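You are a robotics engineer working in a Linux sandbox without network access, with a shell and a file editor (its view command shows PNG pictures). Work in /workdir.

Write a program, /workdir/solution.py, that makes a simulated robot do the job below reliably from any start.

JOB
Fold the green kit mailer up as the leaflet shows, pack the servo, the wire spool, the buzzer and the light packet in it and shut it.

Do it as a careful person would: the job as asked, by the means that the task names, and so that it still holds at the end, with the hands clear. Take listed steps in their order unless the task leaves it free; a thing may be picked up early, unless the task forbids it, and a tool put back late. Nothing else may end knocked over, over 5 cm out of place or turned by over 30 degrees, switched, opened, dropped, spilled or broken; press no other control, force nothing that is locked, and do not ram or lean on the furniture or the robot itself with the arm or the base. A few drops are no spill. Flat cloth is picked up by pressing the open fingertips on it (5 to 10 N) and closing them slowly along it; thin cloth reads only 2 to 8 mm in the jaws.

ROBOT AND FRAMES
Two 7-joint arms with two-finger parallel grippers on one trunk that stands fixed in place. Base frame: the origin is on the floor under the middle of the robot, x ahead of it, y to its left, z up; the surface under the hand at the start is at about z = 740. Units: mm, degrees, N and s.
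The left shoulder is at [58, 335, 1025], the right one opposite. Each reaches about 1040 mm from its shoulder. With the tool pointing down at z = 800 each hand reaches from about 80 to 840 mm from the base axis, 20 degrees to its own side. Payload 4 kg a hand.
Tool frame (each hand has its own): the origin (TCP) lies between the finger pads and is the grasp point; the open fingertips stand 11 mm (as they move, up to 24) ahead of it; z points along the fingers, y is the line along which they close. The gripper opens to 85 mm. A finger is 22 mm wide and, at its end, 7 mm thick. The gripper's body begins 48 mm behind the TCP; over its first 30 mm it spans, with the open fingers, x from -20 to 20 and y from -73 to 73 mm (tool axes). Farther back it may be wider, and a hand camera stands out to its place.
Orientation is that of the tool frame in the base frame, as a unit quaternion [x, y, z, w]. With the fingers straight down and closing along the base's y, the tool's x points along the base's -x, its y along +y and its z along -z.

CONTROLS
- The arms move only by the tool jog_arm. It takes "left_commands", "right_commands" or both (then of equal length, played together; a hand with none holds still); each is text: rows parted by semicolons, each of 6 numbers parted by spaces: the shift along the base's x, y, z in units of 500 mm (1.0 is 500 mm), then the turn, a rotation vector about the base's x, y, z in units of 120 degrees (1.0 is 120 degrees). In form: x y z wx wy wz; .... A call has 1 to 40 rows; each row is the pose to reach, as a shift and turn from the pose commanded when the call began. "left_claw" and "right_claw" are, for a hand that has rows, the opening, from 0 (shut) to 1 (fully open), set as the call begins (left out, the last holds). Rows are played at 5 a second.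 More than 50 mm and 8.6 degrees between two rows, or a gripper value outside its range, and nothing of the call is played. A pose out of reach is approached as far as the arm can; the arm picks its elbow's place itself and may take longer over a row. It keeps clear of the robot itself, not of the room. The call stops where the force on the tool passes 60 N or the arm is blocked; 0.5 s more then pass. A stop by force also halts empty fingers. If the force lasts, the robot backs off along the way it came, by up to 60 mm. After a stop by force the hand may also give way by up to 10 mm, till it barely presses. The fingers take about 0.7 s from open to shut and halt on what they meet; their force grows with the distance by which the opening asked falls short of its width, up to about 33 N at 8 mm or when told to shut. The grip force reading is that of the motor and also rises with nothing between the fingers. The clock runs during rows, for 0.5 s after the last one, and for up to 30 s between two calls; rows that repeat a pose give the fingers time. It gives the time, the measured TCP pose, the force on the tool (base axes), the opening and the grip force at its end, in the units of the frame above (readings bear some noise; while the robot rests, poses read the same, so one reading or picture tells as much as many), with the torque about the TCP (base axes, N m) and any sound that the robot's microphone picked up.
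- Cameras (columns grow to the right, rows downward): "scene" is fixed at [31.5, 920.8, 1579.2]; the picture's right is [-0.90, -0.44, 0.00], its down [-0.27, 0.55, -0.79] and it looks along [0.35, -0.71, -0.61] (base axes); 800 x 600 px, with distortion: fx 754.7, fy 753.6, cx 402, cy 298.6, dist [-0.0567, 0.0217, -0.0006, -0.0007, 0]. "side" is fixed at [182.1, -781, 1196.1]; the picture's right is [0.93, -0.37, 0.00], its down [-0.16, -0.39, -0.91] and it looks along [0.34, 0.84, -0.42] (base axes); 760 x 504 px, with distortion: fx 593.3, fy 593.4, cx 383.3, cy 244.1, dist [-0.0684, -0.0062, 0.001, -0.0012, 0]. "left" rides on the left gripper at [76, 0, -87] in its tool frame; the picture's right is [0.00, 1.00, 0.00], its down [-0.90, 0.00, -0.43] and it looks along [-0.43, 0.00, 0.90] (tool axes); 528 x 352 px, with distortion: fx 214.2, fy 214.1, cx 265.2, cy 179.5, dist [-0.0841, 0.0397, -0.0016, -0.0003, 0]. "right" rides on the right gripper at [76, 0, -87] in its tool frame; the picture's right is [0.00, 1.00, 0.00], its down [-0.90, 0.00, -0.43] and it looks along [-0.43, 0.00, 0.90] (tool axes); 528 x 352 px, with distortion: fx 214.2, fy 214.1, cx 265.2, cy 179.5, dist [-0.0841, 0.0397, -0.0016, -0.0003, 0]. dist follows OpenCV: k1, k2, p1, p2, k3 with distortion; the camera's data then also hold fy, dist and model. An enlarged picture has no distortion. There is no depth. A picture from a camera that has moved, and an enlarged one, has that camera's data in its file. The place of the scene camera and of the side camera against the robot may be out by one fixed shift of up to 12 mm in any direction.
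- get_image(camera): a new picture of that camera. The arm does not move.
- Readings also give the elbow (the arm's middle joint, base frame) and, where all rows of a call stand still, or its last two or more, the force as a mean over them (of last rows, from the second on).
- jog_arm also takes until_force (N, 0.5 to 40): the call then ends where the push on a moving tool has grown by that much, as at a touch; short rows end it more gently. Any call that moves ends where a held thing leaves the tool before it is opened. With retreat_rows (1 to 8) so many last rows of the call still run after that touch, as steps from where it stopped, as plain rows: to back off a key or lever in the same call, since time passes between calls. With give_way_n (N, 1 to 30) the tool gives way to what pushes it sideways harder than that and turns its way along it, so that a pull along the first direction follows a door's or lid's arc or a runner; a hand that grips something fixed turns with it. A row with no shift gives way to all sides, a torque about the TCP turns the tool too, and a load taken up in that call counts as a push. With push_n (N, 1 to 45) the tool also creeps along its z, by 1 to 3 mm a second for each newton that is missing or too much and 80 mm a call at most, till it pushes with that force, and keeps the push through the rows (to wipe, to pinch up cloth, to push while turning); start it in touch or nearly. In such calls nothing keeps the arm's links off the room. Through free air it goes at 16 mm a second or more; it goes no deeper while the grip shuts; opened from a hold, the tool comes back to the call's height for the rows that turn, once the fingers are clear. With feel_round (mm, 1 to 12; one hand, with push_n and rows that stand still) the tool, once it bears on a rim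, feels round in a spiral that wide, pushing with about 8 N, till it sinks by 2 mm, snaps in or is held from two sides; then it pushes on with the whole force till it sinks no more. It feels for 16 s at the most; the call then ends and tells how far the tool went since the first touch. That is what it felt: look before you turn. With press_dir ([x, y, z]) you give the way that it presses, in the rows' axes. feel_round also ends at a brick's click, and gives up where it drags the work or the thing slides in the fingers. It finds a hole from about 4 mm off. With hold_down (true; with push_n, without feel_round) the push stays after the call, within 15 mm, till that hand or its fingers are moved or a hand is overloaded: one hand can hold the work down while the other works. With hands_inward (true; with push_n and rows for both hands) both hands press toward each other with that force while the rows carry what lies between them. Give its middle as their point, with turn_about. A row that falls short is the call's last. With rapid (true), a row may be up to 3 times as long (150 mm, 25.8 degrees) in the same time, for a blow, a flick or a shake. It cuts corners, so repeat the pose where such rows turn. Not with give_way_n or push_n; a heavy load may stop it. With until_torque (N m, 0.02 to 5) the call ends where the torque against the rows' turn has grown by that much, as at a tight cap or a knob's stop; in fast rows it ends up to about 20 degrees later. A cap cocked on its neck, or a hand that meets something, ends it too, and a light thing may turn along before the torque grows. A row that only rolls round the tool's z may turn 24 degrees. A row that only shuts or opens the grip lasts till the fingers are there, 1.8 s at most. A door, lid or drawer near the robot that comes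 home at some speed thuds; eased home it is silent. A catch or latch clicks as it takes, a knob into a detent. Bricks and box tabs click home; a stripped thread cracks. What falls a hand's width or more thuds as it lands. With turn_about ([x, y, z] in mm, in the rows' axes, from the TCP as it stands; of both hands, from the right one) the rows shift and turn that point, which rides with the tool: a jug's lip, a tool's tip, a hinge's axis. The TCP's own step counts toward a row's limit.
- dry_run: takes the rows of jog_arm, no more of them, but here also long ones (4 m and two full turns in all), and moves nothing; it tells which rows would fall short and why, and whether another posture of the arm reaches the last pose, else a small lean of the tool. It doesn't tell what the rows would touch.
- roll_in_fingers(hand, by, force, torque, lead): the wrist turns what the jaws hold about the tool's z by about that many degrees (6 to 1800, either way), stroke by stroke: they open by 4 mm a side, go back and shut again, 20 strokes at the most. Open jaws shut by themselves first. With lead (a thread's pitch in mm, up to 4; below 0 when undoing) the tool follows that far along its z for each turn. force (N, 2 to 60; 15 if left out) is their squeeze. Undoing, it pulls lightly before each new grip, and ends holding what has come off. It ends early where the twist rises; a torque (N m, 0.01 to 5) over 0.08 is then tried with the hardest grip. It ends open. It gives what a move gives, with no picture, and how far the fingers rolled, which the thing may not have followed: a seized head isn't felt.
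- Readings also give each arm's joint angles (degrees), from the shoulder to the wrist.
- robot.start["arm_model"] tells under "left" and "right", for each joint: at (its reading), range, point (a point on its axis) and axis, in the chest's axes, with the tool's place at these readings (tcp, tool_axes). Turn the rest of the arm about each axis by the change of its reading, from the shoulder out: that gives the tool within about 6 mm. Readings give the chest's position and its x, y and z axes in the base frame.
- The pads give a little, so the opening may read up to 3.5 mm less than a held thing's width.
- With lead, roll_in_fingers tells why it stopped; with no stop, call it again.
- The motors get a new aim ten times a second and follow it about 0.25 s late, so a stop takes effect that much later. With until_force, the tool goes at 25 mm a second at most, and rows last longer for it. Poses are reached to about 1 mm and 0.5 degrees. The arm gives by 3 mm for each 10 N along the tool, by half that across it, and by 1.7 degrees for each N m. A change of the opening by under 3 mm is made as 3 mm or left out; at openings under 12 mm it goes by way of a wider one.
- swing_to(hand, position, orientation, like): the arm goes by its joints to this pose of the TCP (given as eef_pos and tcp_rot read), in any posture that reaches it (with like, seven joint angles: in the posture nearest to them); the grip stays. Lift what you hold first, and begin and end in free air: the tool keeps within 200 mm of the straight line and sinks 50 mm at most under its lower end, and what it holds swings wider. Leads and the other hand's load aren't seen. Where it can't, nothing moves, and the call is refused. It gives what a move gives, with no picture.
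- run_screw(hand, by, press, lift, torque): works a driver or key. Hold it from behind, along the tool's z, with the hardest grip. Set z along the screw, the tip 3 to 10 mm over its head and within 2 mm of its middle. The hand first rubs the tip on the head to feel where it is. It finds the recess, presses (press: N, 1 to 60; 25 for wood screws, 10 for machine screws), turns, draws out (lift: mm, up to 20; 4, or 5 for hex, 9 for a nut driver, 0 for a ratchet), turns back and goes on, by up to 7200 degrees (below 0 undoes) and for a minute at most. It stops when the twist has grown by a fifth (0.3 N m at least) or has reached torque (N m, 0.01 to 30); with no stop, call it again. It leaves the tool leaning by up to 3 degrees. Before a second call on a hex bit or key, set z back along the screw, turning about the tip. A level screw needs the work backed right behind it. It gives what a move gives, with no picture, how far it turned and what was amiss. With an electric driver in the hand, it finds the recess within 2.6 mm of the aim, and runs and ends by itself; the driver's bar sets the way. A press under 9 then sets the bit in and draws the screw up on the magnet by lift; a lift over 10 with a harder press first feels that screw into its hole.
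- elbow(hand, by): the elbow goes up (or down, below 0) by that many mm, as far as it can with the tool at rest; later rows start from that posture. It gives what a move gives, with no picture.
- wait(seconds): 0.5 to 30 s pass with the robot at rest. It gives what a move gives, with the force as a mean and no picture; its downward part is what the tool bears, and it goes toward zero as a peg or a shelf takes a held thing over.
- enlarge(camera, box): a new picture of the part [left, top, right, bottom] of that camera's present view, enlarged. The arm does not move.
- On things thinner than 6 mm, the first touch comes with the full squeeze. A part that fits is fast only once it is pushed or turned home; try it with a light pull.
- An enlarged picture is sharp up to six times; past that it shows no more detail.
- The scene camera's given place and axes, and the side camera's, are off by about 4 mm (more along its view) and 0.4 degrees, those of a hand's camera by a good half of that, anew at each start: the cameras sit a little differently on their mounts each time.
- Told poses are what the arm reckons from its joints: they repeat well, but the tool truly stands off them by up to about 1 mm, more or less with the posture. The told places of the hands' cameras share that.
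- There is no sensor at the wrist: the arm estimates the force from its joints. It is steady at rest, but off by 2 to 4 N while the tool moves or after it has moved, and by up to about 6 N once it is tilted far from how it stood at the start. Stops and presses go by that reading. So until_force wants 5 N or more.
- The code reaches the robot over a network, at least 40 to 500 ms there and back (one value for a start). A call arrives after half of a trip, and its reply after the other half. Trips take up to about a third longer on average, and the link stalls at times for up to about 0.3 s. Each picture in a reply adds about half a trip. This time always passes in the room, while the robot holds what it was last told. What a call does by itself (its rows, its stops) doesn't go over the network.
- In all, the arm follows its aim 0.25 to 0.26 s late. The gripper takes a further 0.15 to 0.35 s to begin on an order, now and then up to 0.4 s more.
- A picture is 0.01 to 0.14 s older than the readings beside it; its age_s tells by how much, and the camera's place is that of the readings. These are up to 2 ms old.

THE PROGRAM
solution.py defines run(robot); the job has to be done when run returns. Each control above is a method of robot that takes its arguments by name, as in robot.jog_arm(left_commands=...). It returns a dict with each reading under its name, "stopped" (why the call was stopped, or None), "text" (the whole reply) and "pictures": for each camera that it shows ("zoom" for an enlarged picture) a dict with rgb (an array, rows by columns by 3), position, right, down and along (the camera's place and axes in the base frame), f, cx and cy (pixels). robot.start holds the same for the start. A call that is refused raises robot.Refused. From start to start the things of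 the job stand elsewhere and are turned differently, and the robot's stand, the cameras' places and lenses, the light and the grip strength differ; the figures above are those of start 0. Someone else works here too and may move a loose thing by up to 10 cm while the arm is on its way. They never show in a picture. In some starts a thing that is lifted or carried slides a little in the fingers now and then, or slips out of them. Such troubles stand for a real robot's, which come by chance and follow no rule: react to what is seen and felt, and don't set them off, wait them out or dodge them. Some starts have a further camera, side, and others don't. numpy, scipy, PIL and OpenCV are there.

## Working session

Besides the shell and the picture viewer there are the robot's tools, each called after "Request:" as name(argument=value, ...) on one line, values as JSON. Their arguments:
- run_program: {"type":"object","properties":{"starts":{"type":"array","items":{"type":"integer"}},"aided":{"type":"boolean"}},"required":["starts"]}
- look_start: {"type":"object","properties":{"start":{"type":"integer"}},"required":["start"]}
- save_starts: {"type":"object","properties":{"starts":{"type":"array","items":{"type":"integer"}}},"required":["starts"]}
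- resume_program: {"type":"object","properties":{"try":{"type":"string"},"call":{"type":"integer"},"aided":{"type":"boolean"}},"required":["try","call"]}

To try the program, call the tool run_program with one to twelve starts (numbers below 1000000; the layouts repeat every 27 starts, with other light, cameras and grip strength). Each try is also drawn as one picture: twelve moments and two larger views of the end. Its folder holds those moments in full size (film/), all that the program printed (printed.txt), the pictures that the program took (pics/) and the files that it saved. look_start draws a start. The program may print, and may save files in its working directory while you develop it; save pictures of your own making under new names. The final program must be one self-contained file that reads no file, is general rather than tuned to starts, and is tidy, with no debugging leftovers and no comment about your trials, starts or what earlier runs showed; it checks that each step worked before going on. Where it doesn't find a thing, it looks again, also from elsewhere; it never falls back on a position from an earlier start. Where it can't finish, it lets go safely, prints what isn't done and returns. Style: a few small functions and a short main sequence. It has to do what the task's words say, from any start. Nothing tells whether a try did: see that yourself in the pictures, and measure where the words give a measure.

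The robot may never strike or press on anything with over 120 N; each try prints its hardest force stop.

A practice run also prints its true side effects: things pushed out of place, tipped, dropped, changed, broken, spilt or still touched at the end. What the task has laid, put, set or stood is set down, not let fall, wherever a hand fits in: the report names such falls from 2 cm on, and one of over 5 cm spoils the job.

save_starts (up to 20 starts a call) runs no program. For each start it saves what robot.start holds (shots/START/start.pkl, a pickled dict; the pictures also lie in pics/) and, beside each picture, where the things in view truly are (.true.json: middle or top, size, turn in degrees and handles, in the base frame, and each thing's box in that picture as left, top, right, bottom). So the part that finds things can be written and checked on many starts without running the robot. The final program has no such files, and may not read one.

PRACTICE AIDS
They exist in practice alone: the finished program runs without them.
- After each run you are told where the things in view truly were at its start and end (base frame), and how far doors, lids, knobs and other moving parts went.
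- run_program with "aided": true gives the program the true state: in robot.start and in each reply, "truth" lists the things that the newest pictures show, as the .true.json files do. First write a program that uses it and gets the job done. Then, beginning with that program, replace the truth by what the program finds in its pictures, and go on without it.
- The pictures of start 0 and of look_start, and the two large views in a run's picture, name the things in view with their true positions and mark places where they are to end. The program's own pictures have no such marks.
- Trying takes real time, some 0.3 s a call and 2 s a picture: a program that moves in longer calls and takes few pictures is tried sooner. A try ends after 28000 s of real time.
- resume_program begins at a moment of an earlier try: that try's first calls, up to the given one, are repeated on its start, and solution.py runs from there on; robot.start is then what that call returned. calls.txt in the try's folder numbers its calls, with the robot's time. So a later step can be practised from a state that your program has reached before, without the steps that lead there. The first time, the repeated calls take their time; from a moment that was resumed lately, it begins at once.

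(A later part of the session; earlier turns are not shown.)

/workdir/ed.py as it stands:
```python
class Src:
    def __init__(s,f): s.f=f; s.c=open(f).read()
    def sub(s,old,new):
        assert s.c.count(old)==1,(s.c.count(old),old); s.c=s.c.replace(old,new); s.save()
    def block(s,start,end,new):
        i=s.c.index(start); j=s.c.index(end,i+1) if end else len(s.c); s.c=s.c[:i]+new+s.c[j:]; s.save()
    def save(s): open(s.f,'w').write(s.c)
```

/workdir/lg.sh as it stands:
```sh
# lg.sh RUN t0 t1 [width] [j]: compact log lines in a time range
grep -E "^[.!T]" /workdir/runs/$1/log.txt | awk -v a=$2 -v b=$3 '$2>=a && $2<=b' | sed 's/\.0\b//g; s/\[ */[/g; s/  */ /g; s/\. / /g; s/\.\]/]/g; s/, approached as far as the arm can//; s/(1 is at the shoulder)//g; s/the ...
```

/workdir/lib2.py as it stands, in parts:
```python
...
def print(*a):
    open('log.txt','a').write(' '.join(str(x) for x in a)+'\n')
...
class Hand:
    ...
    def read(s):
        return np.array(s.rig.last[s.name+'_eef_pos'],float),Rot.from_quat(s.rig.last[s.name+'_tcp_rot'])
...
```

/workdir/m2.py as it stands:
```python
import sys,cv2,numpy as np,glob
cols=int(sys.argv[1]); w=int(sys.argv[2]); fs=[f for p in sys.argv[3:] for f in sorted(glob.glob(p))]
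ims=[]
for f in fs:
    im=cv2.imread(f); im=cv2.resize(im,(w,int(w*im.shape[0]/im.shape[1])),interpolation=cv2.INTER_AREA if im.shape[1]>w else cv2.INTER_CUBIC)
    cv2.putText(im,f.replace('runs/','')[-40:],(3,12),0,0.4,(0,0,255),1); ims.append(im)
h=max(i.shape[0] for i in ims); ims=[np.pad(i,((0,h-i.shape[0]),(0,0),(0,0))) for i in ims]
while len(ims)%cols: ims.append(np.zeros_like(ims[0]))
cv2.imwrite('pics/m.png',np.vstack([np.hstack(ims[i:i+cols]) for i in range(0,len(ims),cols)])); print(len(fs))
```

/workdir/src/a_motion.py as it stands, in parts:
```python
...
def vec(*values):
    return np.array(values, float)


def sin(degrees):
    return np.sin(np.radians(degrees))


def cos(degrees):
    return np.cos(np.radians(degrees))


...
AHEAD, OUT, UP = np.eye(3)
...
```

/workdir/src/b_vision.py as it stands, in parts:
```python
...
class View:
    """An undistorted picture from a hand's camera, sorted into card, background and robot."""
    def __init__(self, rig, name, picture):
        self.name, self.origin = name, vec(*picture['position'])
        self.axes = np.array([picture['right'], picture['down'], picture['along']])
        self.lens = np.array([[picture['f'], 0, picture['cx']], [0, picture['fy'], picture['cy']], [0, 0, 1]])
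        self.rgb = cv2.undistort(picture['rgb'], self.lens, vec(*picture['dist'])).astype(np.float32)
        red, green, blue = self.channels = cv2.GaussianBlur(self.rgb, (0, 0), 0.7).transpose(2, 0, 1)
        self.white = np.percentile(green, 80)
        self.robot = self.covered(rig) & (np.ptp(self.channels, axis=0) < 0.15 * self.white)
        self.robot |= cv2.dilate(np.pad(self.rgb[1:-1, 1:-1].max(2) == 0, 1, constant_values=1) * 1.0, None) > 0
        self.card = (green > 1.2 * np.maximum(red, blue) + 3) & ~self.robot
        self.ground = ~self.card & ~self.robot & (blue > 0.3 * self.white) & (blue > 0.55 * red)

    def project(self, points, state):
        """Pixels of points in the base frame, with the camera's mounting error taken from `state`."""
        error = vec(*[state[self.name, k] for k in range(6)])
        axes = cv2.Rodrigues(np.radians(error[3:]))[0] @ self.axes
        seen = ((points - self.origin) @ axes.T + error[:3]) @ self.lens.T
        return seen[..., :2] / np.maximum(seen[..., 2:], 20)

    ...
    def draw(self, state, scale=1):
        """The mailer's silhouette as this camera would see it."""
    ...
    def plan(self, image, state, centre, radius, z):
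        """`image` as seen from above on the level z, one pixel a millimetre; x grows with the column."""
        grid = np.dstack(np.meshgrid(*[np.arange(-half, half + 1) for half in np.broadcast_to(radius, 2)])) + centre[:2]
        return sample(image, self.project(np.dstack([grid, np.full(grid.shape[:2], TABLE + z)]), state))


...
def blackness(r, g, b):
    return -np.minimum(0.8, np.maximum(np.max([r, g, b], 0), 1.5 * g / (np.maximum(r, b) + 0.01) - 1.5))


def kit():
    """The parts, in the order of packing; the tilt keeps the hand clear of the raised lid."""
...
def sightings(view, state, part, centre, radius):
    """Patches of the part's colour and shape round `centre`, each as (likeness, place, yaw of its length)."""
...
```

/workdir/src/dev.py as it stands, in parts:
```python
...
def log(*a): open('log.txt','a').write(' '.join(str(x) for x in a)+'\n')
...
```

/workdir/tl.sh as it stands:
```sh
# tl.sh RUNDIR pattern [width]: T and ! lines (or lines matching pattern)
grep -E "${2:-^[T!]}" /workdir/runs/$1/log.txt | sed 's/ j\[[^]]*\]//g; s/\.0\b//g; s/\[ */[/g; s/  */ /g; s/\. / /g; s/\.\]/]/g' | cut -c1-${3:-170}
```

View /workdir/pics/m.png

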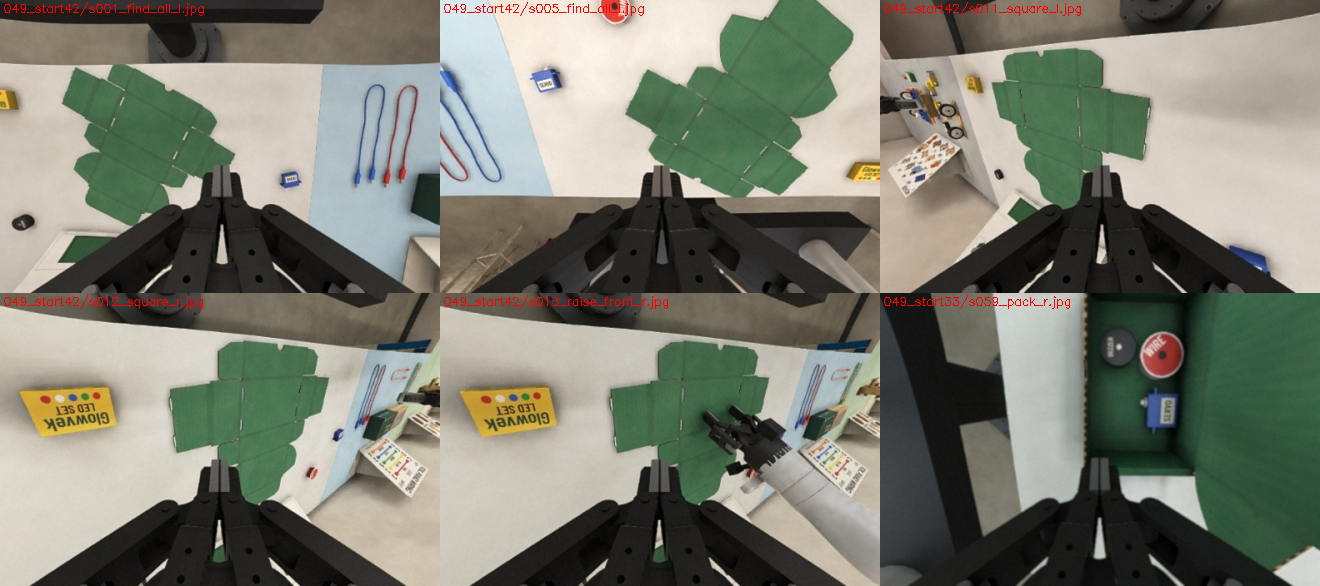

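```bash
cd /workdir; ./tl.sh 049_start36 '^[P!T.]' 125 | awk '$2>=776' | grep -v 'park\|retreat' | head -34; ./lg.sh 049_start36 728 742 120; cat vlib.py
```

```text
 2 survey l 9.7 219.8 330.2 0 0 15 F[3 1 1] e[-0.3 -0.2 0.2] g0 r 9.5 220.1 330 -0 -0 15 F[0 0 1] e[-0.5 0.1 0 ] g0
 4 survey l 9.6 220.8 329.9 0 0 -15 F[1 -2 -2] e[-0.4 0.8 -0.1] g0 r 9.7 220.2 330 -0 0 -15 F[0 0 1] e[-0.3 0.2 0 ] g0
 13 calibrate l 99.8 149.9 260.1 180 -0 -0 F[0 0 1] e[-0.2 -0.1 0.1] g0 r 100.1 150.2 259.5 180 0 0 F[-2 0 1] e[0.1 0.2 -0.5]
 15 calibrate l 100 149.6 119.9 180 -0 -0 F[1 0 0] e[-0 -0.4 -0.1] g0 r 99.3 150.2 119.9 180 0 0 F[-2 0 1] e[-0.7 0.2 -0.1] g
 21 calibrate l -10.2 149.9 120.1 0 0 -0 F[1 -1 -1] e[-0.2 -0.1 0.1] g0 r -10 150.4 120.2 0 -0 -0 F[1 0 1] e[-0 0.4 0.2] g0
 35 travel l 127.7 327.1 130.1 -0 -0 0 F[2 1 1] e[-0.3 0.8 0.1] g85
 38 travel l 126.2 324.9 59.2 -30 0 0 F[-1 -1 1] e[-0.8 -0.3 -0.2] g74
 45 grasp l 126.3 325.5 -0.3 147 0 0 F[1 -1 1] e[-0.7 0.2 0.3] g74
 47 grasp l 126.8 325.4 -0.5 147 0 0 F[0 -1 2] e[-0.2 0.1 0.1] g54
 52 carry l 190.5 378.3 38.2 47 0 -0 F[0 0 -2] e[0.1 -0.4 0.1] g34
 53 carry l 190.3 378.3 110.1 47 0 -0 F[2 2 -1] e[-0.1 -0.4 0.1] g34
 70 travel l 37 301.8 130.4 -0 0 -0 F[2 0 -1] e[0 -0.5 0.4] g85
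 72 travel l 35.9 301.8 60.1 0 0 0 F[0 0 0] e[-0.1 -0.5 -0.4] g68
 74 grasp l 36.3 303.1 0.5 -0 0 -0 F[0 -1 0] e[0.3 -0.2 -0 ] g68
 76 grasp l 36.3 303 0.8 -0 0 -0 F[0 -1 1] e[0.3 -0.2 0.3] g48
 78 carry l 40.3 403 37.5 0 0 0 F[0 0 -1] e[0.3 0.7 -0.5] g48
 80 carry l 40.6 402.3 0.9 -0 0 0 F[0 0 1] e[0.6 0.1 0.1] g48
 81 carry l 40.6 402.3 0.9 0 0 0 F[0 0 1] e[0.6 0.1 0.1] g58
 82 carry l 39.8 402.6 110.9 0 0 -0 F[0 0 0] e[-0.2 0.3 0.9] g58
 84 travel l 40.3 402.2 129.6 0 0 0 F[0 0 -1] e[0.3 -0 -0.4] g85
 88 travel r 231.4 137.8 130.1 -0 0 -0 F[0 1 3] e[0.4 0.1 0.1] g85
 90 travel r 232.5 137.1 60.8 -0 -0 0 F[-1 0 0] e[-0.5 -0.6 -0.6] g62
 92 grasp r 232.7 137.5 0.7 -0 -0 0 F[-1 0 2] e[-0.3 -0.2 -0.7] g62
 94 grasp r 232.8 137.5 1.1 -0 0 -0 F[-1 0 2] e[-0.2 -0.2 -0.3] g41
 96 carry r 159.9 307.8 38 -0 -0 0 F[1 1 0] e[-0.1 0.1 0 ] g41
 97 carry r 160.2 307.1 1.3 -0 -0 0 F[-1 2 1] e[0.2 -0.6 -0.4] g41
 99 carry r 160.1 307.2 1.4 -0 0 -0 F[-1 2 1] e[0.1 -0.5 -0.3] g50
 100 carry r 159.6 307.6 110.2 -0 0 -0 F[-2 0 1] e[-0.4 -0.1 0.2] g50
 102 travel r 159.9 307.2 130.1 -0 0 -0 F[-2 0 -1] e[-0.1 -0.5 0.1] g85
 105 travel r -35.3 253.7 129.7 -0 0 -0 F[-1 -1 0] e[-0.3 -0 -0.3] g85
 108 travel r -34.6 248.4 55.8 12 0 0 F[0 0 3] e[-0.6 -0.3 0.1] g85
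 110 grasp r -34.3 248.3 -4.2 12 0 0 F[-1 0 2] e[-0.3 -0.4 0.1] g85
 112 grasp r -34.3 248.1 -3.5 12 -0 0 F[-1 0 4] e[-0.3 -0.6 0.8] g69
 114 carry r 69.8 347.9 37.4 0 -0 -0 F[-2 -1 0] e[-0.2 0.1 -0.6] g69
 728 travel r 138.7 350.7 131.2 -0 0 0 F[-2 1 1] e[0.9 -0.4 1.2] g85
 730 travel r 134.2 350.3 63.7 -0 0 -4 F[0 -1 2] e[0.6 -0.8 1.7] g62
 732 grasp r 137.6 350.9 3 -0 0 -4 F[-1 1 1] e[0.8 -0.2 0.9] g62
 734 grasp r 137.5 350.9 3 -0 0 -4 F[-1 1 1] e[0.7 -0.2 0.9] g41
! 738 carry r -25.5 61.8 79.1 -0 0 -4 F[-2 0 1] e[0 0 0] g24 stopped in row 19 (right hand): the held thing left the too
 740 carry r -25.6 61.9 79.1 -0 0 -4 F[-2 1 0] e[-0.1 0.1 0 ] g33
 741 carry r -25.7 62.1 109.9 -0 0 -4 F[-2 1 -2] e[-0.1 0.3 -0.1] g33
T 741 buzzer : box 453 -3 yaw 0; RWT 86; RFE 90; RIW 94; ROW 90; RBE 90; FW 89; BW 89
! 741 TROUBLE pack the buzzer slipped
 742 park l -9.5 255.4 160.3 -0 35 -0 F[2 0 -1] e[0.5 0.4 0.3] g0
import pickle,glob,time,sys,numpy as np,cv2
exec(open('src/a_motion.py').read()+open('src/b_vision.py').read())
ABB={'FW':'front','BW':'back','L':'lid','TF':'flap'}
for s,n in (('L','left '),('R','right ')):
    for a,p in (('FE','front ear'),('BE','back ear'),('LW','wing'),('OW','outer wall'),('WT','wall top'),('IW','inner wall')): ABB[s+a]=n+p
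class H:
    def __init__(s,name,t): s.name=name; s.t=t
    def measured(s): return s.t[0],Rotation.from_matrix(s.t[1])
    def gap(s): return s.t[2]
class Rg: pass
EYE=[(n,k) for n in ('left','right') for k in range(6)]
def load(f,err=None):
    d=pickle.load(open(f,'rb')); r=Rg(); r.hands=[H(n,t) for n,t in d['tool'].items()]
    st={k:0. for k in PANELS if k!='floor'}; st.update({k:0. for k in EYE}); st.update(err or {})
    st.update({ABB[k]:v for k,v in d['ang'].items()})
    b=d['truth'].get('box'); st.update(zip(PLACE,(*b['centre'][:2],b['yaw']+90) if b else d['place']))
    r.state=st; return View(r,'left' if f.endswith('_l.pkl') else 'right',d['pic']),st,d
def show(v,st,reach=3,z=2,crop=None):
    im=cv2.resize(v.rgb.astype('u1')[:,:,::-1],None,fx=z,fy=z,interpolation=cv2.INTER_CUBIC)
    cs,_=cv2.findContours(v.draw(st,z).astype('u1'),cv2.RETR_LIST,cv2.CHAIN_APPROX_NONE)
    for c in cs: im[c[::2,0,1],c[::2,0,0]]=(255,0,255)
    cs,_=cv2.findContours(cv2.resize(v.robot.astype('u1'),None,fx=z,fy=z),cv2.RETR_LIST,cv2.CHAIN_APPROX_NONE); cv2.drawContours(im,cs,-1,(255,255,0),1)
    w,n,f=v.edges(st,reach)
    for p in f: cv2.circle(im,tuple(((p+.5)*z-.5).round().astype(int).tolist()),1,(0,255,255),-1)
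    return im
def tile(ims,cols):
    while len(ims)%cols: ims.append(ims[0]*0)
    cv2.imwrite('pics/m.png',np.vstack([np.hstack(ims[i:i+cols]) for i in range(0,len(ims),cols)]))
_C={}
def calib(run):
    if run in _C: return _C[run]
    import os
    if os.path.exists(run+'/cal.p'): _C[run]=pickle.load(open(run+'/cal.p','rb')); return _C[run]
    from scipy.optimize import least_squares
    err={}
    for h in 'lr':
        L=[load(f) for f in sorted(glob.glob(run+'/s*_%s.pkl'%h))]
        L=[(v,st) for v,st,d in L if 'box' in d['truth'] and max(abs(st[k]) for k in PANELS if k!='floor')<1]
        if not L: continue
        keys=[(L[0][0].name,k) for k in range(6)]; x=np.zeros(6+len(L))
        for reach in (8,4,2,2):
            S=lambda x,i:{**L[i][1],**dict(zip(keys,x[:6])),'yaw':L[i][1]['yaw']+x[6+i]}
            M=[v.edges(S(x,i),reach) for i,(v,st) in enumerate(L)]
            x=least_squares(lambda x:np.concatenate([((L[i][0].project(edge_points(S(x,i))[w,0],S(x,i))-f)*n).sum(1) for i,(w,n,f) in enumerate(M)]+[x[:3]/2,x[3:]/.3]),x,loss='soft_l1').x
        err.update(zip(keys,x[:6]))
    pickle.dump(err,open(run+'/cal.p','wb')); _C[run]=err; print(run,np.round(list(err.values()),2)); return err
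```

```bash
cd /workdir; cat > lg.sh <<'E'
# lg.sh RUN t0 t1 [width] [j]: compact log lines in a time range
grep -E "^[.!TPS]" /workdir/runs/$1/log.txt | awk -v a=$2 -v b=$3 '$2>=a && $2<=b' | grep -v '^\. [0-9]* \(park\|retreat\)' | sed 's/\.0\b//g; s/\[ */[/g; s/  */ /g; s/\. / /g; s/\.\]/]/g; s/, approached as far as the arm can//; s/(1 is at the shoulder)//g; s/the commanded pose is now the measured one//' | if [ -z "$5" ]; then sed 's/ j\[[^]]*\]//g'; else cat; fi | cut -c1-${4:-140}
E
./lg.sh 049_start36 753 850 135 | head -50; r=runs/049_start36; python3 m2.py 3 440 $r/s063*.jpg $r/s064*.jpg $r/s069*.jpg $r/s070*.jpg $r/s072*.jpg $r/s075*.jpg
```

```text
 753 travel r -44.3 70.2 110 90 12 0 F[-1 1 0] e[0.7 0.2 0 ] g0
P 753 s063 buz 0.80 (471 -72 0) err[46.4 54.4]
 757 travel r -25.6 149.9 130.2 -0 -0 0 F[-2 0 1] e[0.1 -0.1 0.2] g85
P 757 s064 buz 0.95 (426 -123 0) err[1.4 2.7]
 762 travel r -26.1 154.2 56.7 90 35 -0 F[0 1 1] e[0.4 -0 -0.2] g62
P 762 s065 buz 0.96 (425 -125 0) err[0.4 0.7]
 764 grasp r -27.8 121.6 7.6 90 35 0 F[-2 2 1] e[-0.3 -0.2 -0.1] g62
 766 grasp r -27.7 121.7 7.7 90 35 0 F[-2 3 2] e[-0.2 -0.1 -0 ] g40
 772 carry r 138 350.3 38.3 -0 -0 35 F[-2 -1 0] e[-0.2 -0.4 0.3] g40
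 773 carry r 139 350.6 7.7 -0 -0 35 F[-1 0 3] e[0.7 -0.1 -0.3] g40
 775 carry r 139 350.7 7.7 -0 -0 35 F[-1 0 2] e[0.7 -0 -0.3] g49
! 776 carry r 136.7 350.7 67.3 -0 -0 35 F[-1 -2 0] e[0 0 0] g49 right hand out of reach: row 3 (row 3: joint 6, 7 at its end ; short by
T 776 buzzer : box 453 -3 yaw 0; ser(28 -34 12); wir(26 28 13); buz(139 -350 8); LWT 94; LOW 90; LFE 90; LIW 85; LBE 90; RBE 90
! 778 travel r 134.6 349.9 86.7 -0 -0 34 F[-1 0 1] e[0 0 0] g85 right hand out of reach: row 1 (row 1: joint 6, 7 at its end ; short by
P 778 s066 buz 0.99 (592 -356 0) err[1 -1]
! 779 travel r 133.4 349.9 98.5 -0 -0 34 F[-2 0 0] e[0 0 0] g62 right hand out of reach: row 1 (row 1: joint 6, 7 at its end ; short by
P 779 s067 buz 0.99 (592 -355 0) err[1 -0]
 782 grasp r 140 350.4 1.7 0 0 -4 F[-1 1 1] e[-0.2 -0.2 -0.5] g62
 784 grasp r 140 350.4 1.9 0 0 -4 F[-1 1 1] e[-0.2 -0.2 -0.3] g41
 789 carry r -26.5 -37.3 77.6 -0 0 -4 F[0 1 2] e[-0.1 -0.3 -0.4] g41
 791 carry r -25.2 -36.6 5.3 -0 0 -4 F[-2 1 2] e[-0.2 0.4 0.1] g41
 792 carry r -25.1 -36.5 5.3 -0 0 -4 F[-2 1 2] e[-0.1 0.5 0.1] g50
 794 carry r -26.7 -36.9 109.7 -0 0 -4 F[0 1 0] e[-0.3 0.1 -0.3] g50
T 794 buzzer : box 452 -1 yaw -1; ser(27 -33 12); wir(26 29 13); buz(-25 38 11); LWT 94; FW 89; LFE 90; LIW 85; LOW 90; LBE 90; BW 89
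 799 travel r -45 70.3 109.5 90 12 -0 F[-1 0 2] e[-0 0.3 -0.5] g0
P 799 s068 buz 0.85 (411 36 0) err[-16.6 1.4]
! 804 CHECK FAILED pack
 808 travel l -44.9 69.6 110.7 90 12 0 F[2 1 0] e[0.1 -0.4 0.7] g0
P 808 s070 buz 0.85 (411 40 0) err[-16.8 4.8]
 813 travel l -47.1 40.2 64.5 0 -0 -4 F[2 0 0] e[-0.5 -0.3 -0.3] g54
 816 grasp l -42.8 39.6 19.8 0 -2 -4 F[-4 0 31] e[-0.3 -0.9 14.9] g59
 817 grasp l -42.8 41.9 20.4 0 -3 -4 F[-4 4 33] e[-0.3 1.3 15.5] g57
! 817 TROUBLE pack the fingers missed the buzzer
! 823 retreat l -49.9 36 116.1 0 -0 -4 F[2 -1 1] e[0.6 -0.7 -15.3] g71
 832 travel l -44.8 69.7 109.5 90 12 -0 F[1 0 1] e[0.2 -0.3 -0.5] g0
P 832 s072 buz 0.84 (410 65 0) err[-13.8 11 ]
 837 travel l -44.7 45.1 63.9 0 -0 -4 F[0 0 1] e[-0.1 0.1 -0.9] g54
 839 grasp l -40.1 42.4 19.4 0 -2 -4 F[-3 -1 32] e[0.3 -2.5 14.5] g59
 841 grasp l -39.8 44.1 20.3 0 -3 -4 F[-3 0 33] e[0.6 -0.8 15.4] g58
! 841 TROUBLE pack the fingers missed the buzzer
! 846 retreat l -48.8 39.5 115.6 0 -0 -4 F[0 1 0] e[-0.3 0.8 -16 ] g73
5
```

View /workdir/pics/m.png

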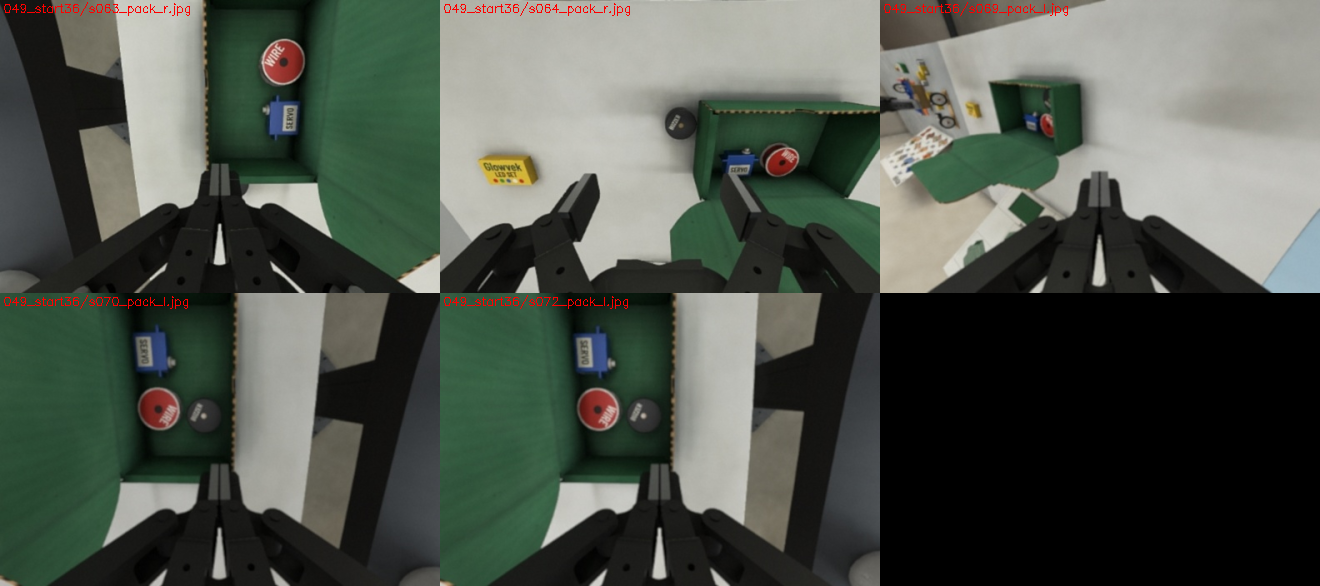

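```bash
cd /workdir; cat > vlib.py <<'E'
import pickle,glob,time,sys,numpy as np,cv2
exec(open('src/a_motion.py').read()+open('src/b_vision.py').read())
def keep(*a): pass
compare=compare_part=note=trace=log=keep
class H:
    def __init__(s,name,t): s.name=name; s.t=t
    def measured(s): return s.t[0],Rotation.from_matrix(s.t[1])
    def gap(s): return s.t[2]
class Rg: pass
def load(f,state=None):
    d=pickle.load(open(f,'rb')); r=Rg(); r.hands=[H(n,t) for n,t in d['tool'].items()]
    r.state=state or d['state']; r.loose=d['loose']
    return View(r,'left' if f.endswith('_l.pkl') else 'right',d['pic']),r,d
def show(v,st,z=2):
    im=cv2.resize(v.rgb.astype('u1')[:,:,::-1],None,fx=z,fy=z,interpolation=cv2.INTER_CUBIC)
    cs,_=cv2.findContours(v.draw(st,z).astype('u1'),cv2.RETR_LIST,cv2.CHAIN_APPROX_NONE)
    for c in cs: im[c[::2,0,1],c[::2,0,0]]=(255,0,255)
    return im
def tile(ims,cols):
    ims=[i if i.ndim==3 else np.dstack([i]*3) for i in ims]
    while len(ims)%cols: ims.append(ims[0]*0)
    cv2.imwrite('pics/m.png',np.vstack([np.hstack(ims[i:i+cols]) for i in range(0,len(ims),cols)]))
def inbox():
    for f in sorted(glob.glob('runs/0[4-9][0-9]_*/s*_pack_?.pkl')):
        if f<'runs/048': continue
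        d=pickle.load(open(f,'rb')); t=d['tool']['left' if f.endswith('_l.pkl') else 'right']
        if t[2]<3 and 860<t[0][2]<885 and abs(t[0][1])<130: yield f
E
cat > t7.py <<'E'
from vlib import *
ims=[]
for f in ['runs/049_start33/s059_pack_r.pkl','runs/049_start36/s068_pack_r.pkl','runs/049_start36/s070_pack_l.pkl','runs/048_start1/s061_pack_r.pkl','runs/049_start36/s063_pack_r.pkl']:
    v,r,d=load(f); c=vec(r.state['x'],r.state['y'])
    R,G,B=v.channels/v.white
    ims.append(v.plan(v.rgb,r.state,c,120,17)[:,:,::-1].astype('u1'))
    ims.append((v.plan(blackness(R,G,B)+1,r.state,c,120,17)*255).clip(0,255).astype('u1'))
    ims.append((v.plan((np.maximum(R,B)+.01)/(G+.01),r.state,c,120,17)*255-100).clip(0,150).astype('u1'))
    p=v.plan(v.rgb,r.state,c,120,17); print(v.white,[p[y,x].round() for x,y in((95,170),(100,60),(75,50),(145,45))])
tile([ims[k*3+i] for i in range(3) for k in range(5)],5)
E
python3 t7.py
```

```text
114.404335 [array([56., 58., 60.], dtype=float32), array([37., 63., 46.], dtype=float32), array([20., 36., 26.], dtype=float32), array([24., 41., 30.], dtype=float32)]
127.602455 [array([56., 57., 56.], dtype=float32), array([42., 67., 48.], dtype=float32), array([24., 40., 28.], dtype=float32), array([24., 40., 28.], dtype=float32)]
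100.0137 [array([44., 44., 44.], dtype=float32), array([32., 53., 37.], dtype=float32), array([19., 33., 23.], dtype=float32), array([18., 31., 21.], dtype=float32)]
184.06256 [array([55., 54., 50.], dtype=float32), array([37., 58., 40.], dtype=float32), array([16., 29., 20.], dtype=float32), array([25., 39., 26.], dtype=float32)]
120.38716 [array([39., 69., 46.], dtype=float32), array([40., 65., 46.], dtype=float32), array([23., 38., 26.], dtype=float32), array([24., 40., 29.], dtype=float32)]
```

View /workdir/pics/m.png

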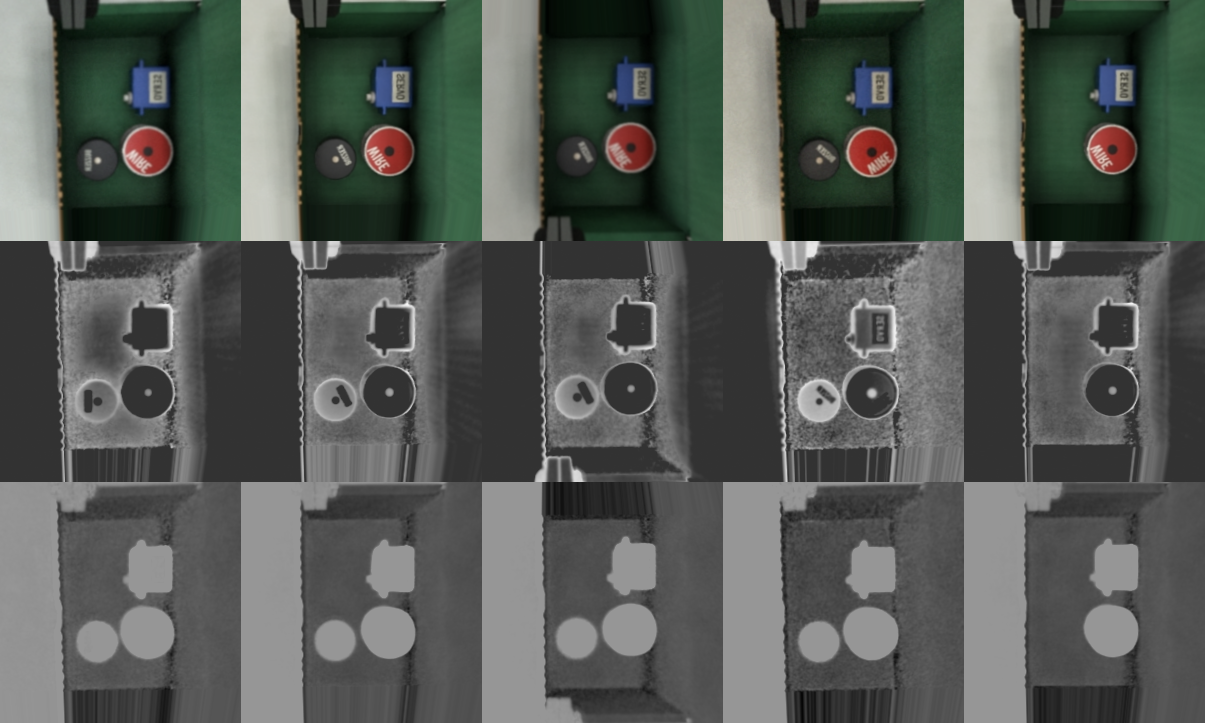

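```bash
cd /workdir; python3 - <<'E'
from ed import Src
v=Src('src/b_vision.py')
v.sub("np.maximum(np.max([r, g, b], 0), 1.5 * g / (np.maximum(r, b) + 0.01) - 1.5))","np.maximum(np.max([r, g, b], 0), 4 * (g / (np.maximum(r, b) + 0.01) - 1.1)))")
v.sub("np.percentile(green, 80)","np.percentile(green, 90)")
E
cat > t8.py <<'E'
from vlib import *
import collections
parts={p.name:p for p in kit()}; ab={n[:3]:n for n in parts}
res=collections.defaultdict(list)
for run in sorted(glob.glob('runs/04[89]_*')+glob.glob('runs/0[5-9]*')):
    for l in open(run+'/log.txt'):
        w=l.split()
        if w[0]!='P' or w[2]=='s010': continue
        f=glob.glob('%s/%s_*.pkl'%(run,w[2]))
        if not f: continue
        f=f[0]; v,r,d=load(f); p=parts[ab[w[3]]]; t=d['truth'].get(p.name)
        tool=d['tool'][v.name]; inb=tool[2]<3 and tool[0][2]<900
        if len(sys.argv)>1 and not inb and p.name!='buzzer': continue
        c=vec(r.state['x'],r.state['y']) if inb else vec(*t['centre'][:2]) if t else None
        if c is None: continue
        S=list(sightings(v,r.state,p,c,70 if inb else 130))
        tp=vec(*t['centre'][:2])+(3.5*vec(-sin(t['yaw']),cos(t['yaw'])) if p.name=='servo' else 0) if t else vec(0,0)
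        good=[(s[0],np.linalg.norm(s[1][:2]-tp)) for s in S if np.linalg.norm(s[1][:2]-tp)<10]
        bad=max([s[0] for s in S if np.linalg.norm(s[1][:2]-tp)>=10],default=0)
        g=max(good,default=(0,0)); res[p.name,inb].append((*g,bad))
        if g[0]<0.9 or bad>0.85 or g[1]>5: print(f[5:],p.name,'in' if inb else '',np.round([*g,bad],2),'' if t else 'no truth')
for k,a in res.items():
    a=np.array(a); print(k,len(a),'true min %.2f med %.2f err max %.1f false max %.2f'%(a[:,0].min(),np.median(a[:,0]),a[:,1].max(),a[:,2].max()))
E
time python3 t8.py
```

```text
048_start1/s018_make_room_r.pkl light packet  [0.96 5.39 0.  ] 
049_start30/s062_pack_r.pkl buzzer in [0.95 0.98 0.88] 
049_start33/s065_pack_r.pkl buzzer in [0.92 2.35 0.85] 
049_start36/s054_pack_l.pkl servo in [0.95 5.4  0.  ] 
049_start36/s063_pack_r.pkl buzzer in [0.   0.   0.82] 
049_start37/s060_pack_r.pkl buzzer  [0.99 1.   0.85] 
049_start37/s062_pack_r.pkl buzzer  [0.9  3.16 0.8 ] 
049_start43/s013_make_room_r.pkl buzzer  [0.99 1.   0.86] 
049_start43/s057_pack_r.pkl buzzer  [0.99 1.   0.87] 
049_start52/s018_make_room_r.pkl buzzer  [0.   0.   0.78] 
049_start52/s061_pack_r.pkl buzzer in [0.93 1.63 0.86] 
('servo', False) 36 true min 0.91 med 0.95 err max 4.9 false max 0.75
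('wire spool', False) 35 true min 0.96 med 0.98 err max 1.4 false max 0.00
('light packet', False) 46 true min 0.94 med 0.97 err max 5.4 false max 0.00
('servo', np.True_) 9 true min 0.94 med 0.95 err max 5.4 false max 0.00
('wire spool', np.True_) 9 true min 0.97 med 0.98 err max 1.3 false max 0.00
('buzzer', False) 46 true min 0.00 med 0.99 err max 3.2 false max 0.87
('buzzer', np.True_) 15 true min 0.00 med 0.94 err max 2.3 false max 0.88
('light packet', np.True_) 7 true min 0.97 med 0.99 err max 3.2 false max 0.00
real	1m26.180s
user	1m25.063s
sys	0m1.160s
```

```bash
cd /workdir; cat > t9.py <<'E'
from vlib import *
ims=[]; p=kit()[2]
for f in ['049_start30/s062_pack_r','049_start52/s061_pack_r','049_start37/s062_pack_r','049_start52/s018_make_room_r','049_start43/s057_pack_r','049_start37/s060_pack_r']:
    v,r,d=load('runs/'+f+'.pkl'); t=d['truth']['buzzer']; im=v.rgb[:,:,::-1].astype('u1').copy()
    tool=d['tool'][v.name]; inb=tool[2]<3 and tool[0][2]<900
    for s in sightings(v,r.state,p,vec(r.state['x'],r.state['y']) if inb else vec(*t['centre'][:2]),70 if inb else 130):
        q=v.project(s[1]+UP*17,r.state).astype(int).tolist(); cv2.putText(im,'%.2f'%s[0],q,0,.45,(255,0,255),1); cv2.circle(im,q,2,(0,0,255),-1)
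    cv2.circle(im,v.project(vec(*t['centre']),r.state).astype(int).tolist(),3,(0,255,255),1)
    ims.append(cv2.resize(im,None,fx=.83,fy=.83))
tile(ims,3)
E
python3 t9.py; ./tl.sh 049_start52 '^[P!]' 120 | sed -n 8,20p; for r in 30 43; do ./tl.sh 049_start$r '^[P!]' 120 | grep -B4 -A3 TROUBLE; done
```

```text
P 63 s014 wir 0.98 (592 188 0) err[0 1]
P 66 s015 wir 0.98 (592 188 0) err[0 1]
P 81 s016 wir 0.98 (470 435 0) err[1 0]
P 83 s017 buz 0.99 (451 -316 0) err[0 1]
P 86 s018 buz 0.87 (598 -253 0) err[89 99]
! 91 TROUBLE make_room the fingers missed the buzzer
P 105 s019 buz 0.98 (534 -365 0) err[0 1]
P 109 s020 buz 0.99 (535 -365 0) err[1 1]
P 122 s021 buz 0.99 (560 -354 0) err[1 1]
! 175 raise_front r -71.8 24.4 52.6 -0 0 -8 F[-4 -1 0] e[-2.9 -0.6 1.1] g0
! 296 raise_back l -0.2 211.1 64.5 270 8 0 F[2 -1 0] e[0 0 0] g59 stopped in row 3 (left hand): the held thing left the 
! 546 roll r 1.4 95.9 22.2 0 -0 -8 F[-4 6 24] e[1.4 0.4 11.3] g10 heard: click, click
! 610 roll l 0.3 97 24.8 0 -0 -9 F[-5 5 30] e[0.3 1.5 13.9] g10 heard: click, click
P 647 s050 ser 0.92 (559 435 270) err[-3.5 -0.1] -1
P 670 s051 ser 0.94 (485 -34 270) err[-1.9 -1.8] 0
P 679 s053 wir 0.98 (650 355 0) err[0 0]
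P 683 s054 wir 0.96 (650 356 0) err[0 1]
! 688 TROUBLE pack the fingers missed the wire spool
P 700 s056 wir 0.99 (584 365 0) err[0 1]
P 704 s057 wir 0.96 (584 365 0) err[0 1]
P 724 s058 wir 0.98 (482 27 0) err[0.1 0.3]
! 533 roll l 1.6 97.9 29.8 0 0 -8 F[0 1 0] e[0 0 0] g9 stopped in row 3 (left hand): the held thing left the tool; the c
! 538 roll l 2.5 97.5 23.5 0 -0 -8 F[-3 10 29] e[2.5 2 13.6] g10 heard: click, click
P 568 s046 ser 0.95 (471 472 150) err[1.6 3.1] -3
P 573 s047 ser 0.94 (471 472 153) err[1.6 3.1] 0
! 577 TROUBLE pack the fingers missed the servo
P 589 s049 ser 0.95 (409 544 141) err[3.2 2.7] 0
P 594 s050 ser 0.92 (409 545 141) err[3.2 3.7] 0
P 615 s051 ser 0.95 (481 -33 90) err[4.4 -1 ] -1
```

View /workdir/pics/m.png

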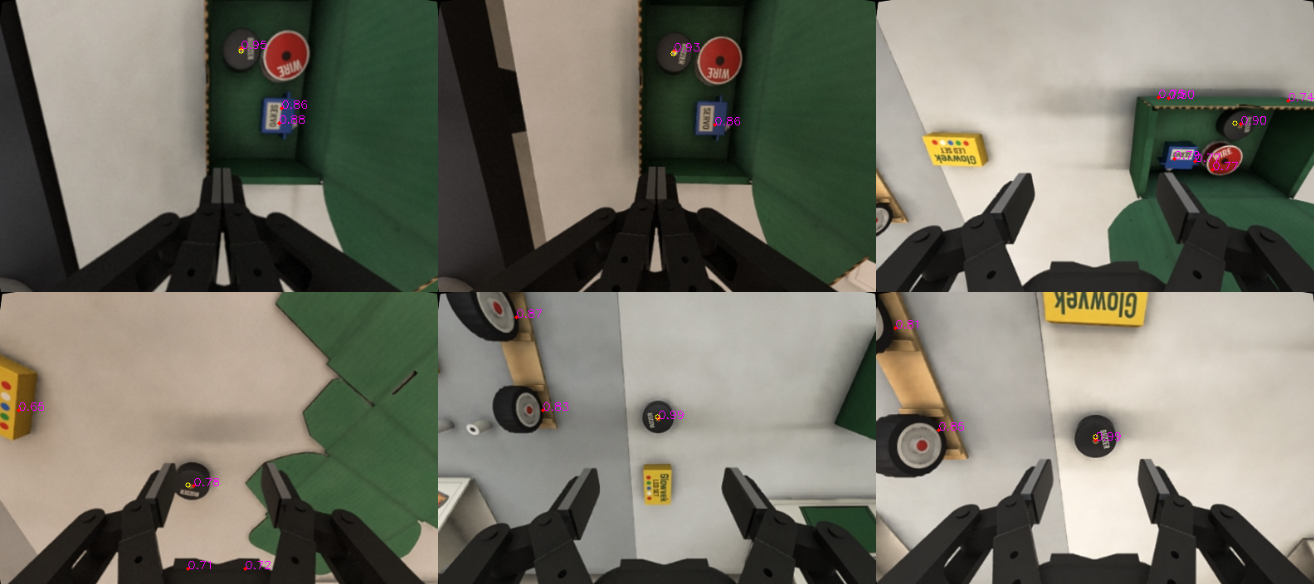

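```bash
cd /workdir; t=$(grep 'passed its limit' runs/049_start33/log.txt | head -1 | awk '{print $2}'); ./lg.sh 049_start33 $((t-14)) $((t+3)) 150; for r in 30 33 36 37 43 52 13; do echo == $r; grep -E '^!' runs/049_start$r/log.txt | grep -v 'click\|left the tool\|! [0-9]* \(carry\|fold_wing\|retreat\|shut_lid\|crease_flap\)' | sed 's/ j\[[^]]*\]//g; s/  */ /g' | cut -c1-130 | head -8; done; for r in 30 33 36 37 43 52 13; do grep -E '^T.*(dragged|topped)' runs/049_start$r/log.txt | awk '{printf "%s ", substr($3,1,1)}'; grep -c 'pried' runs/049_start$r/log.txt; done
```

```text
 568 roll l 0.7 74.2 65.7 -0 45 -8 F[-3 1 3] e[-0.1 0 1.2] g62
 570 roll l 0.7 75 57.5 0 37 -8 F[-2 -1 3] e[0 0.4 0.4] g58
 571 roll l 0.5 76 51.1 -0 28 -8 F[-3 0 2] e[-0.1 0.4 1 ] g53
 572 roll l 0.4 78 43.2 0 18 -8 F[0 0 3] e[-0 0.9 1.1] g47
 574 roll l -0.1 79.8 36.8 -0 8 -8 F[0 -1 4] e[-0.5 0.5 1.4] g42
 575 roll l 0 82.6 29.8 0 2 -8 F[0 -1 4] e[-0.2 0.2 0.9] g37
 577 roll l 0.3 85.8 25.6 0 0 -8 F[-1 -2 4] e[0.1 0.3 0.8] g30
 578 roll l 0.4 88.9 25.7 -0 0 -8 F[0 -4 1] e[0.4 -0.6 0.3] g23
! 580 roll l 1.2 91.8 28.2 0 1 -8 F[-1 1 5] e[0 0 0] g18 stopped in row 3 (right hand): the force on the tool passed its limit at 60 N (the readings a
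! 580 TROUBLE roll_side the hand was stopped: stopped in row 3 (right hand): the force on the tool passed its limit at 60 N (the readings are from aft
== 30
! 688 TROUBLE pack the fingers missed the wire spool
== 33
! 580 roll l 1.2 91.8 28.2 0 1 -8 F[-1 1 5] e[0. 0. 0.] g18 stopped in row 3 (right hand): the force on the tool passed its limit 
! 580 TROUBLE roll_side the hand was stopped: stopped in row 3 (right hand): the force on the tool passed its limit at 60 N (the r
! 684 grasp l 37.4 353.8 0.8 1 0 -17 F[-1 0 2] e[-1.1 -2.7 -1.8] g74
! 715 travel l 139.3 395.0 59.9 -0 0 -17 F[0 1 1] e[-1.4 -2.7 -1.2] g68
! 777 CHECK FAILED pack
! 782 TROUBLE pack the buzzer cannot be gripped where it lies
! 798 TROUBLE pack the buzzer cannot be gripped where it lies
! 815 TROUBLE pack the buzzer cannot be gripped where it lies
== 36
! 53 TROUBLE make_room the servo slipped
! 185 TROUBLE raise_front a panel could not be lifted off the table
! 560 roll r 2.0 95.8 28.7 -0 0 -8 F[-1 -1 4] e[1.9 0.3 2.8] g10
! 741 TROUBLE pack the buzzer slipped
! 778 travel r 134.6 349.9 86.7 -0 -0 34 F[-1 0 1] e[0. 0. 0.] g85 right hand out of reach, approached as far as the arm can: row 
! 779 travel r 133.4 349.9 98.5 -0 -0 34 F[-2 0 0] e[0. 0. 0.] g62 right hand out of reach, approached as far as the arm can: row 
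! 804 CHECK FAILED pack
! 817 TROUBLE pack the fingers missed the buzzer
== 37
! 160 CHECK FAILED raise_front
! 530 roll r -0.1 96.8 28.7 0 0 -8 F[-2 -1 3] e[-0.1 1.3 2.8] g10
! 636 grasp l 88.0 366.4 0.0 25 -8 -15 F[ 0 1 -2] e[-0.6 -1.5 -2.6] g74
! 642 TROUBLE pack the servo slipped
== 43
! 577 TROUBLE pack the fingers missed the servo
== 52
! 91 TROUBLE make_room the fingers missed the buzzer
! 175 raise_front r -71.8 24.4 52.6 -0 0 -8 F[-4 -1 0] e[-2.9 -0.6 1.1] g0
== 13
d t d t 4
t t 5
t d d d t 8
t t 5
d d d d d t d t 4
t t 5
t d d d t 5
```

```bash
cd /workdir; ./lg.sh 049_start37 122 160 110 | head -24;  grep '^V 160' runs/049_start37/log.txt; t=$(grep -E '^S.*roll the right' runs/049_start37/log.txt | awk '{print $2}'); ./lg.sh 049_start37 $((t+12)) $((t+75)) 125 | grep -v travel | sed 's/; LFE.*//; s/; [LR]BE [0-9]*//; s/; [FB]W [0-9]*//g' | head -44; grep -h ' press ' runs/049_start3[37]/log.txt | sed 's/ j\[[^]]*\]//g' | cut -c1-80 | head -8
```

```text
 123 raise_front r -79.4 200.2 130.6 90 0 0 F[-1 1 1] e[0.6 0.2 0.6] g0
 126 travel r -86.3 25.3 13.9 90 -0 -2 F[-1 0 1] e[-0.3 0.3 0.1] g85
 128 pry r -86.2 25.2 -11.3 90 -0 -2 F[-1 0 1] e[-0.3 0.2 1.9] g85
 130 pry r -73.9 24.6 -11.8 90 -0 -2 F[-11 0 10] e[-6 -0.4 4.5] g86
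 132 pry r -64.7 25.8 18.4 89 -0 -2 F[-11 0 0] e[-6.6 0.8 -1.1] g86
T 132 pried : box 420 1 yaw 1; FW 28
 134 pry r -84.9 25.3 3.7 90 -0 -3 F[1 0 -3] e[0.4 0.3 0.2] g85
 138 raise_front r -142.3 25.6 45.1 0 -0 -8 F[0 2 -1] e[-0.3 0.6 0.1] g0
 142 raise_front r -69 25.5 51.4 0 -0 -8 F[-1 1 -2] e[-0.1 0.5 -0.1] g0
 145 overbend r -24.5 25.5 23.8 0 -0 -8 F[-1 0 -2] e[-0.2 0.5 0.3] g0
T 145 overbent : box 420 1 yaw 1; FW 8
 152 overbend r -77.8 25.9 50.5 0 -0 -8 F[-1 1 -1] e[-0.1 0.9 0.6] g0
 155 raise_front r -70.3 200.1 130.4 0 0 -8 F[-3 1 -1] e[-0.3 0.1 0.4] g0
 160 raise_front l 62.8 15.4 113.5 180 0 25 F[0 -1 0] e[-0.4 0.8 0.8] g85
! 160 CHECK FAILED raise_front
V 160 s020 q0.92 (420.0 -0.0 1.1) err(-0.0 -1.0 0.1) FW16[8] LFE-7 RFE-8
 524 roll r -0.2 79.8 36.8 0 8 -8 F[-1 0 0] e[-0.6 0.4 1.4] g43
 525 roll r 0.2 83.2 29.4 0 2 -8 F[-2 -1 0] e[-0.1 0.8 0.5] g37
 527 roll r 0 85.9 25.6 0 0 -8 F[-1 -1 1] e[-0.1 0.4 0.8] g30
 529 roll r -0.6 89.6 25.7 0 0 -8 F[0 -2 -2] e[-0.6 0.1 0.3] g22
! 530 roll r -0.1 96.8 28.7 0 0 -8 F[-2 -1 3] e[-0.1 1.3 2.8] g10
T 530 squeezed : box 454 -3 yaw 0; RWT 69; RIW 111; ROW 90; RFE 90
! 532 roll r 0.2 96.5 27.4 0 -0 -8 F[-8 4 32] e[0.2 1 16.5] g10 heard: click, click
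 534 roll r 0.3 96.8 27.2 0 0 -8 F[0 -4 -2] e[0.1 0.3 -0.2] g10
 536 roll r -0.3 97.2 27.8 -0 0 -8 F[-2 -1 -1] e[-0.5 0.7 0.5] g35
 538 roll r -11.6 98.4 107.4 -0 0 -8 F[-2 1 -1] e[-0.1 0.8 0.4] g35
 543 roll_side r -0.3 93.6 66.9 -0 0 -8 F[-6 4 19] e[-0.3 -0.4 9.9] g0
T 543 topped : box 455 -3 yaw 0; RWT 88
 544 roll_side r -0.2 94.7 110.5 -0 0 -8 F[-1 1 -2] e[-0.2 0.7 0.5] g0
S 547 call 210 roll the left side in
 550 let_go l -21.7 73.2 106.8 270 12 -7 F[-2 -3 -1] e[0.3 -0.1 -0.1] g0
 575 press r -8.5 50.9 4.4 270 12 -0 F[-8 7 28] e[0.5 2.5 13.4] g0
 578 roll l 0.8 206.9 62.3 0 45 -8 F[-1 0 3] e[-0.1 -0.6 0.6] g63
 581 roll l 0.4 73.8 65.4 0 45 -8 F[0 -2 1] e[-0.5 -0.4 0.9] g63
 582 roll l 0.3 74.8 58 0 37 -8 F[-1 -2 2] e[-0.4 0.1 0.9] g57
 584 roll l 0.6 75.4 51.2 -0 28 -8 F[0 0 1] e[0.1 -0.2 1.1] g52
 585 roll l 0.4 77.2 43.1 0 18 -8 F[1 0 2] e[-0 0.1 1 ] g48
 587 roll l 0.4 78.8 36.7 -0 8 -8 F[1 -1 2] e[0 -0.5 1.3] g42
. 116 press l 37.9 14.7 58.8 180 0 25 F[-2  1  0] e[0. 0. 0.] g85
. 118 press l 8.8 14.9 -5.2 180 -0 24 F[-2  5 32] e[ 4.3 -0.1 16.3] g86
. 176 press l -4.9 -16.5 -8.7 -0 -0 -12 F[-10   5  34] e[-1.4 -1.5 15.1] g86
. 226 press l 0.7 201.8 -3.0 270 8 0 F[-6  3 36] e[ 0.7  0.9 14.6] g65
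. 309 press l -9.3 49.7 4.4 270 12 0 F[-9  7 29] e[-0.3  1.3 13.4] g0
. 371 press r -9.6 50.2 4.5 270 12 0 F[-9  7 31] e[-0.6  1.8 13.5] g0
. 462 press l -8.4 50.5 4.4 270 12 -0 F[-8  6 29] e[ 0.6  2.1 13.4] g0
. 558 press r -9.3 49.5 4.5 270 12 -0 F[-8  7 29] e[-0.3  1.1 13.5] g0
```

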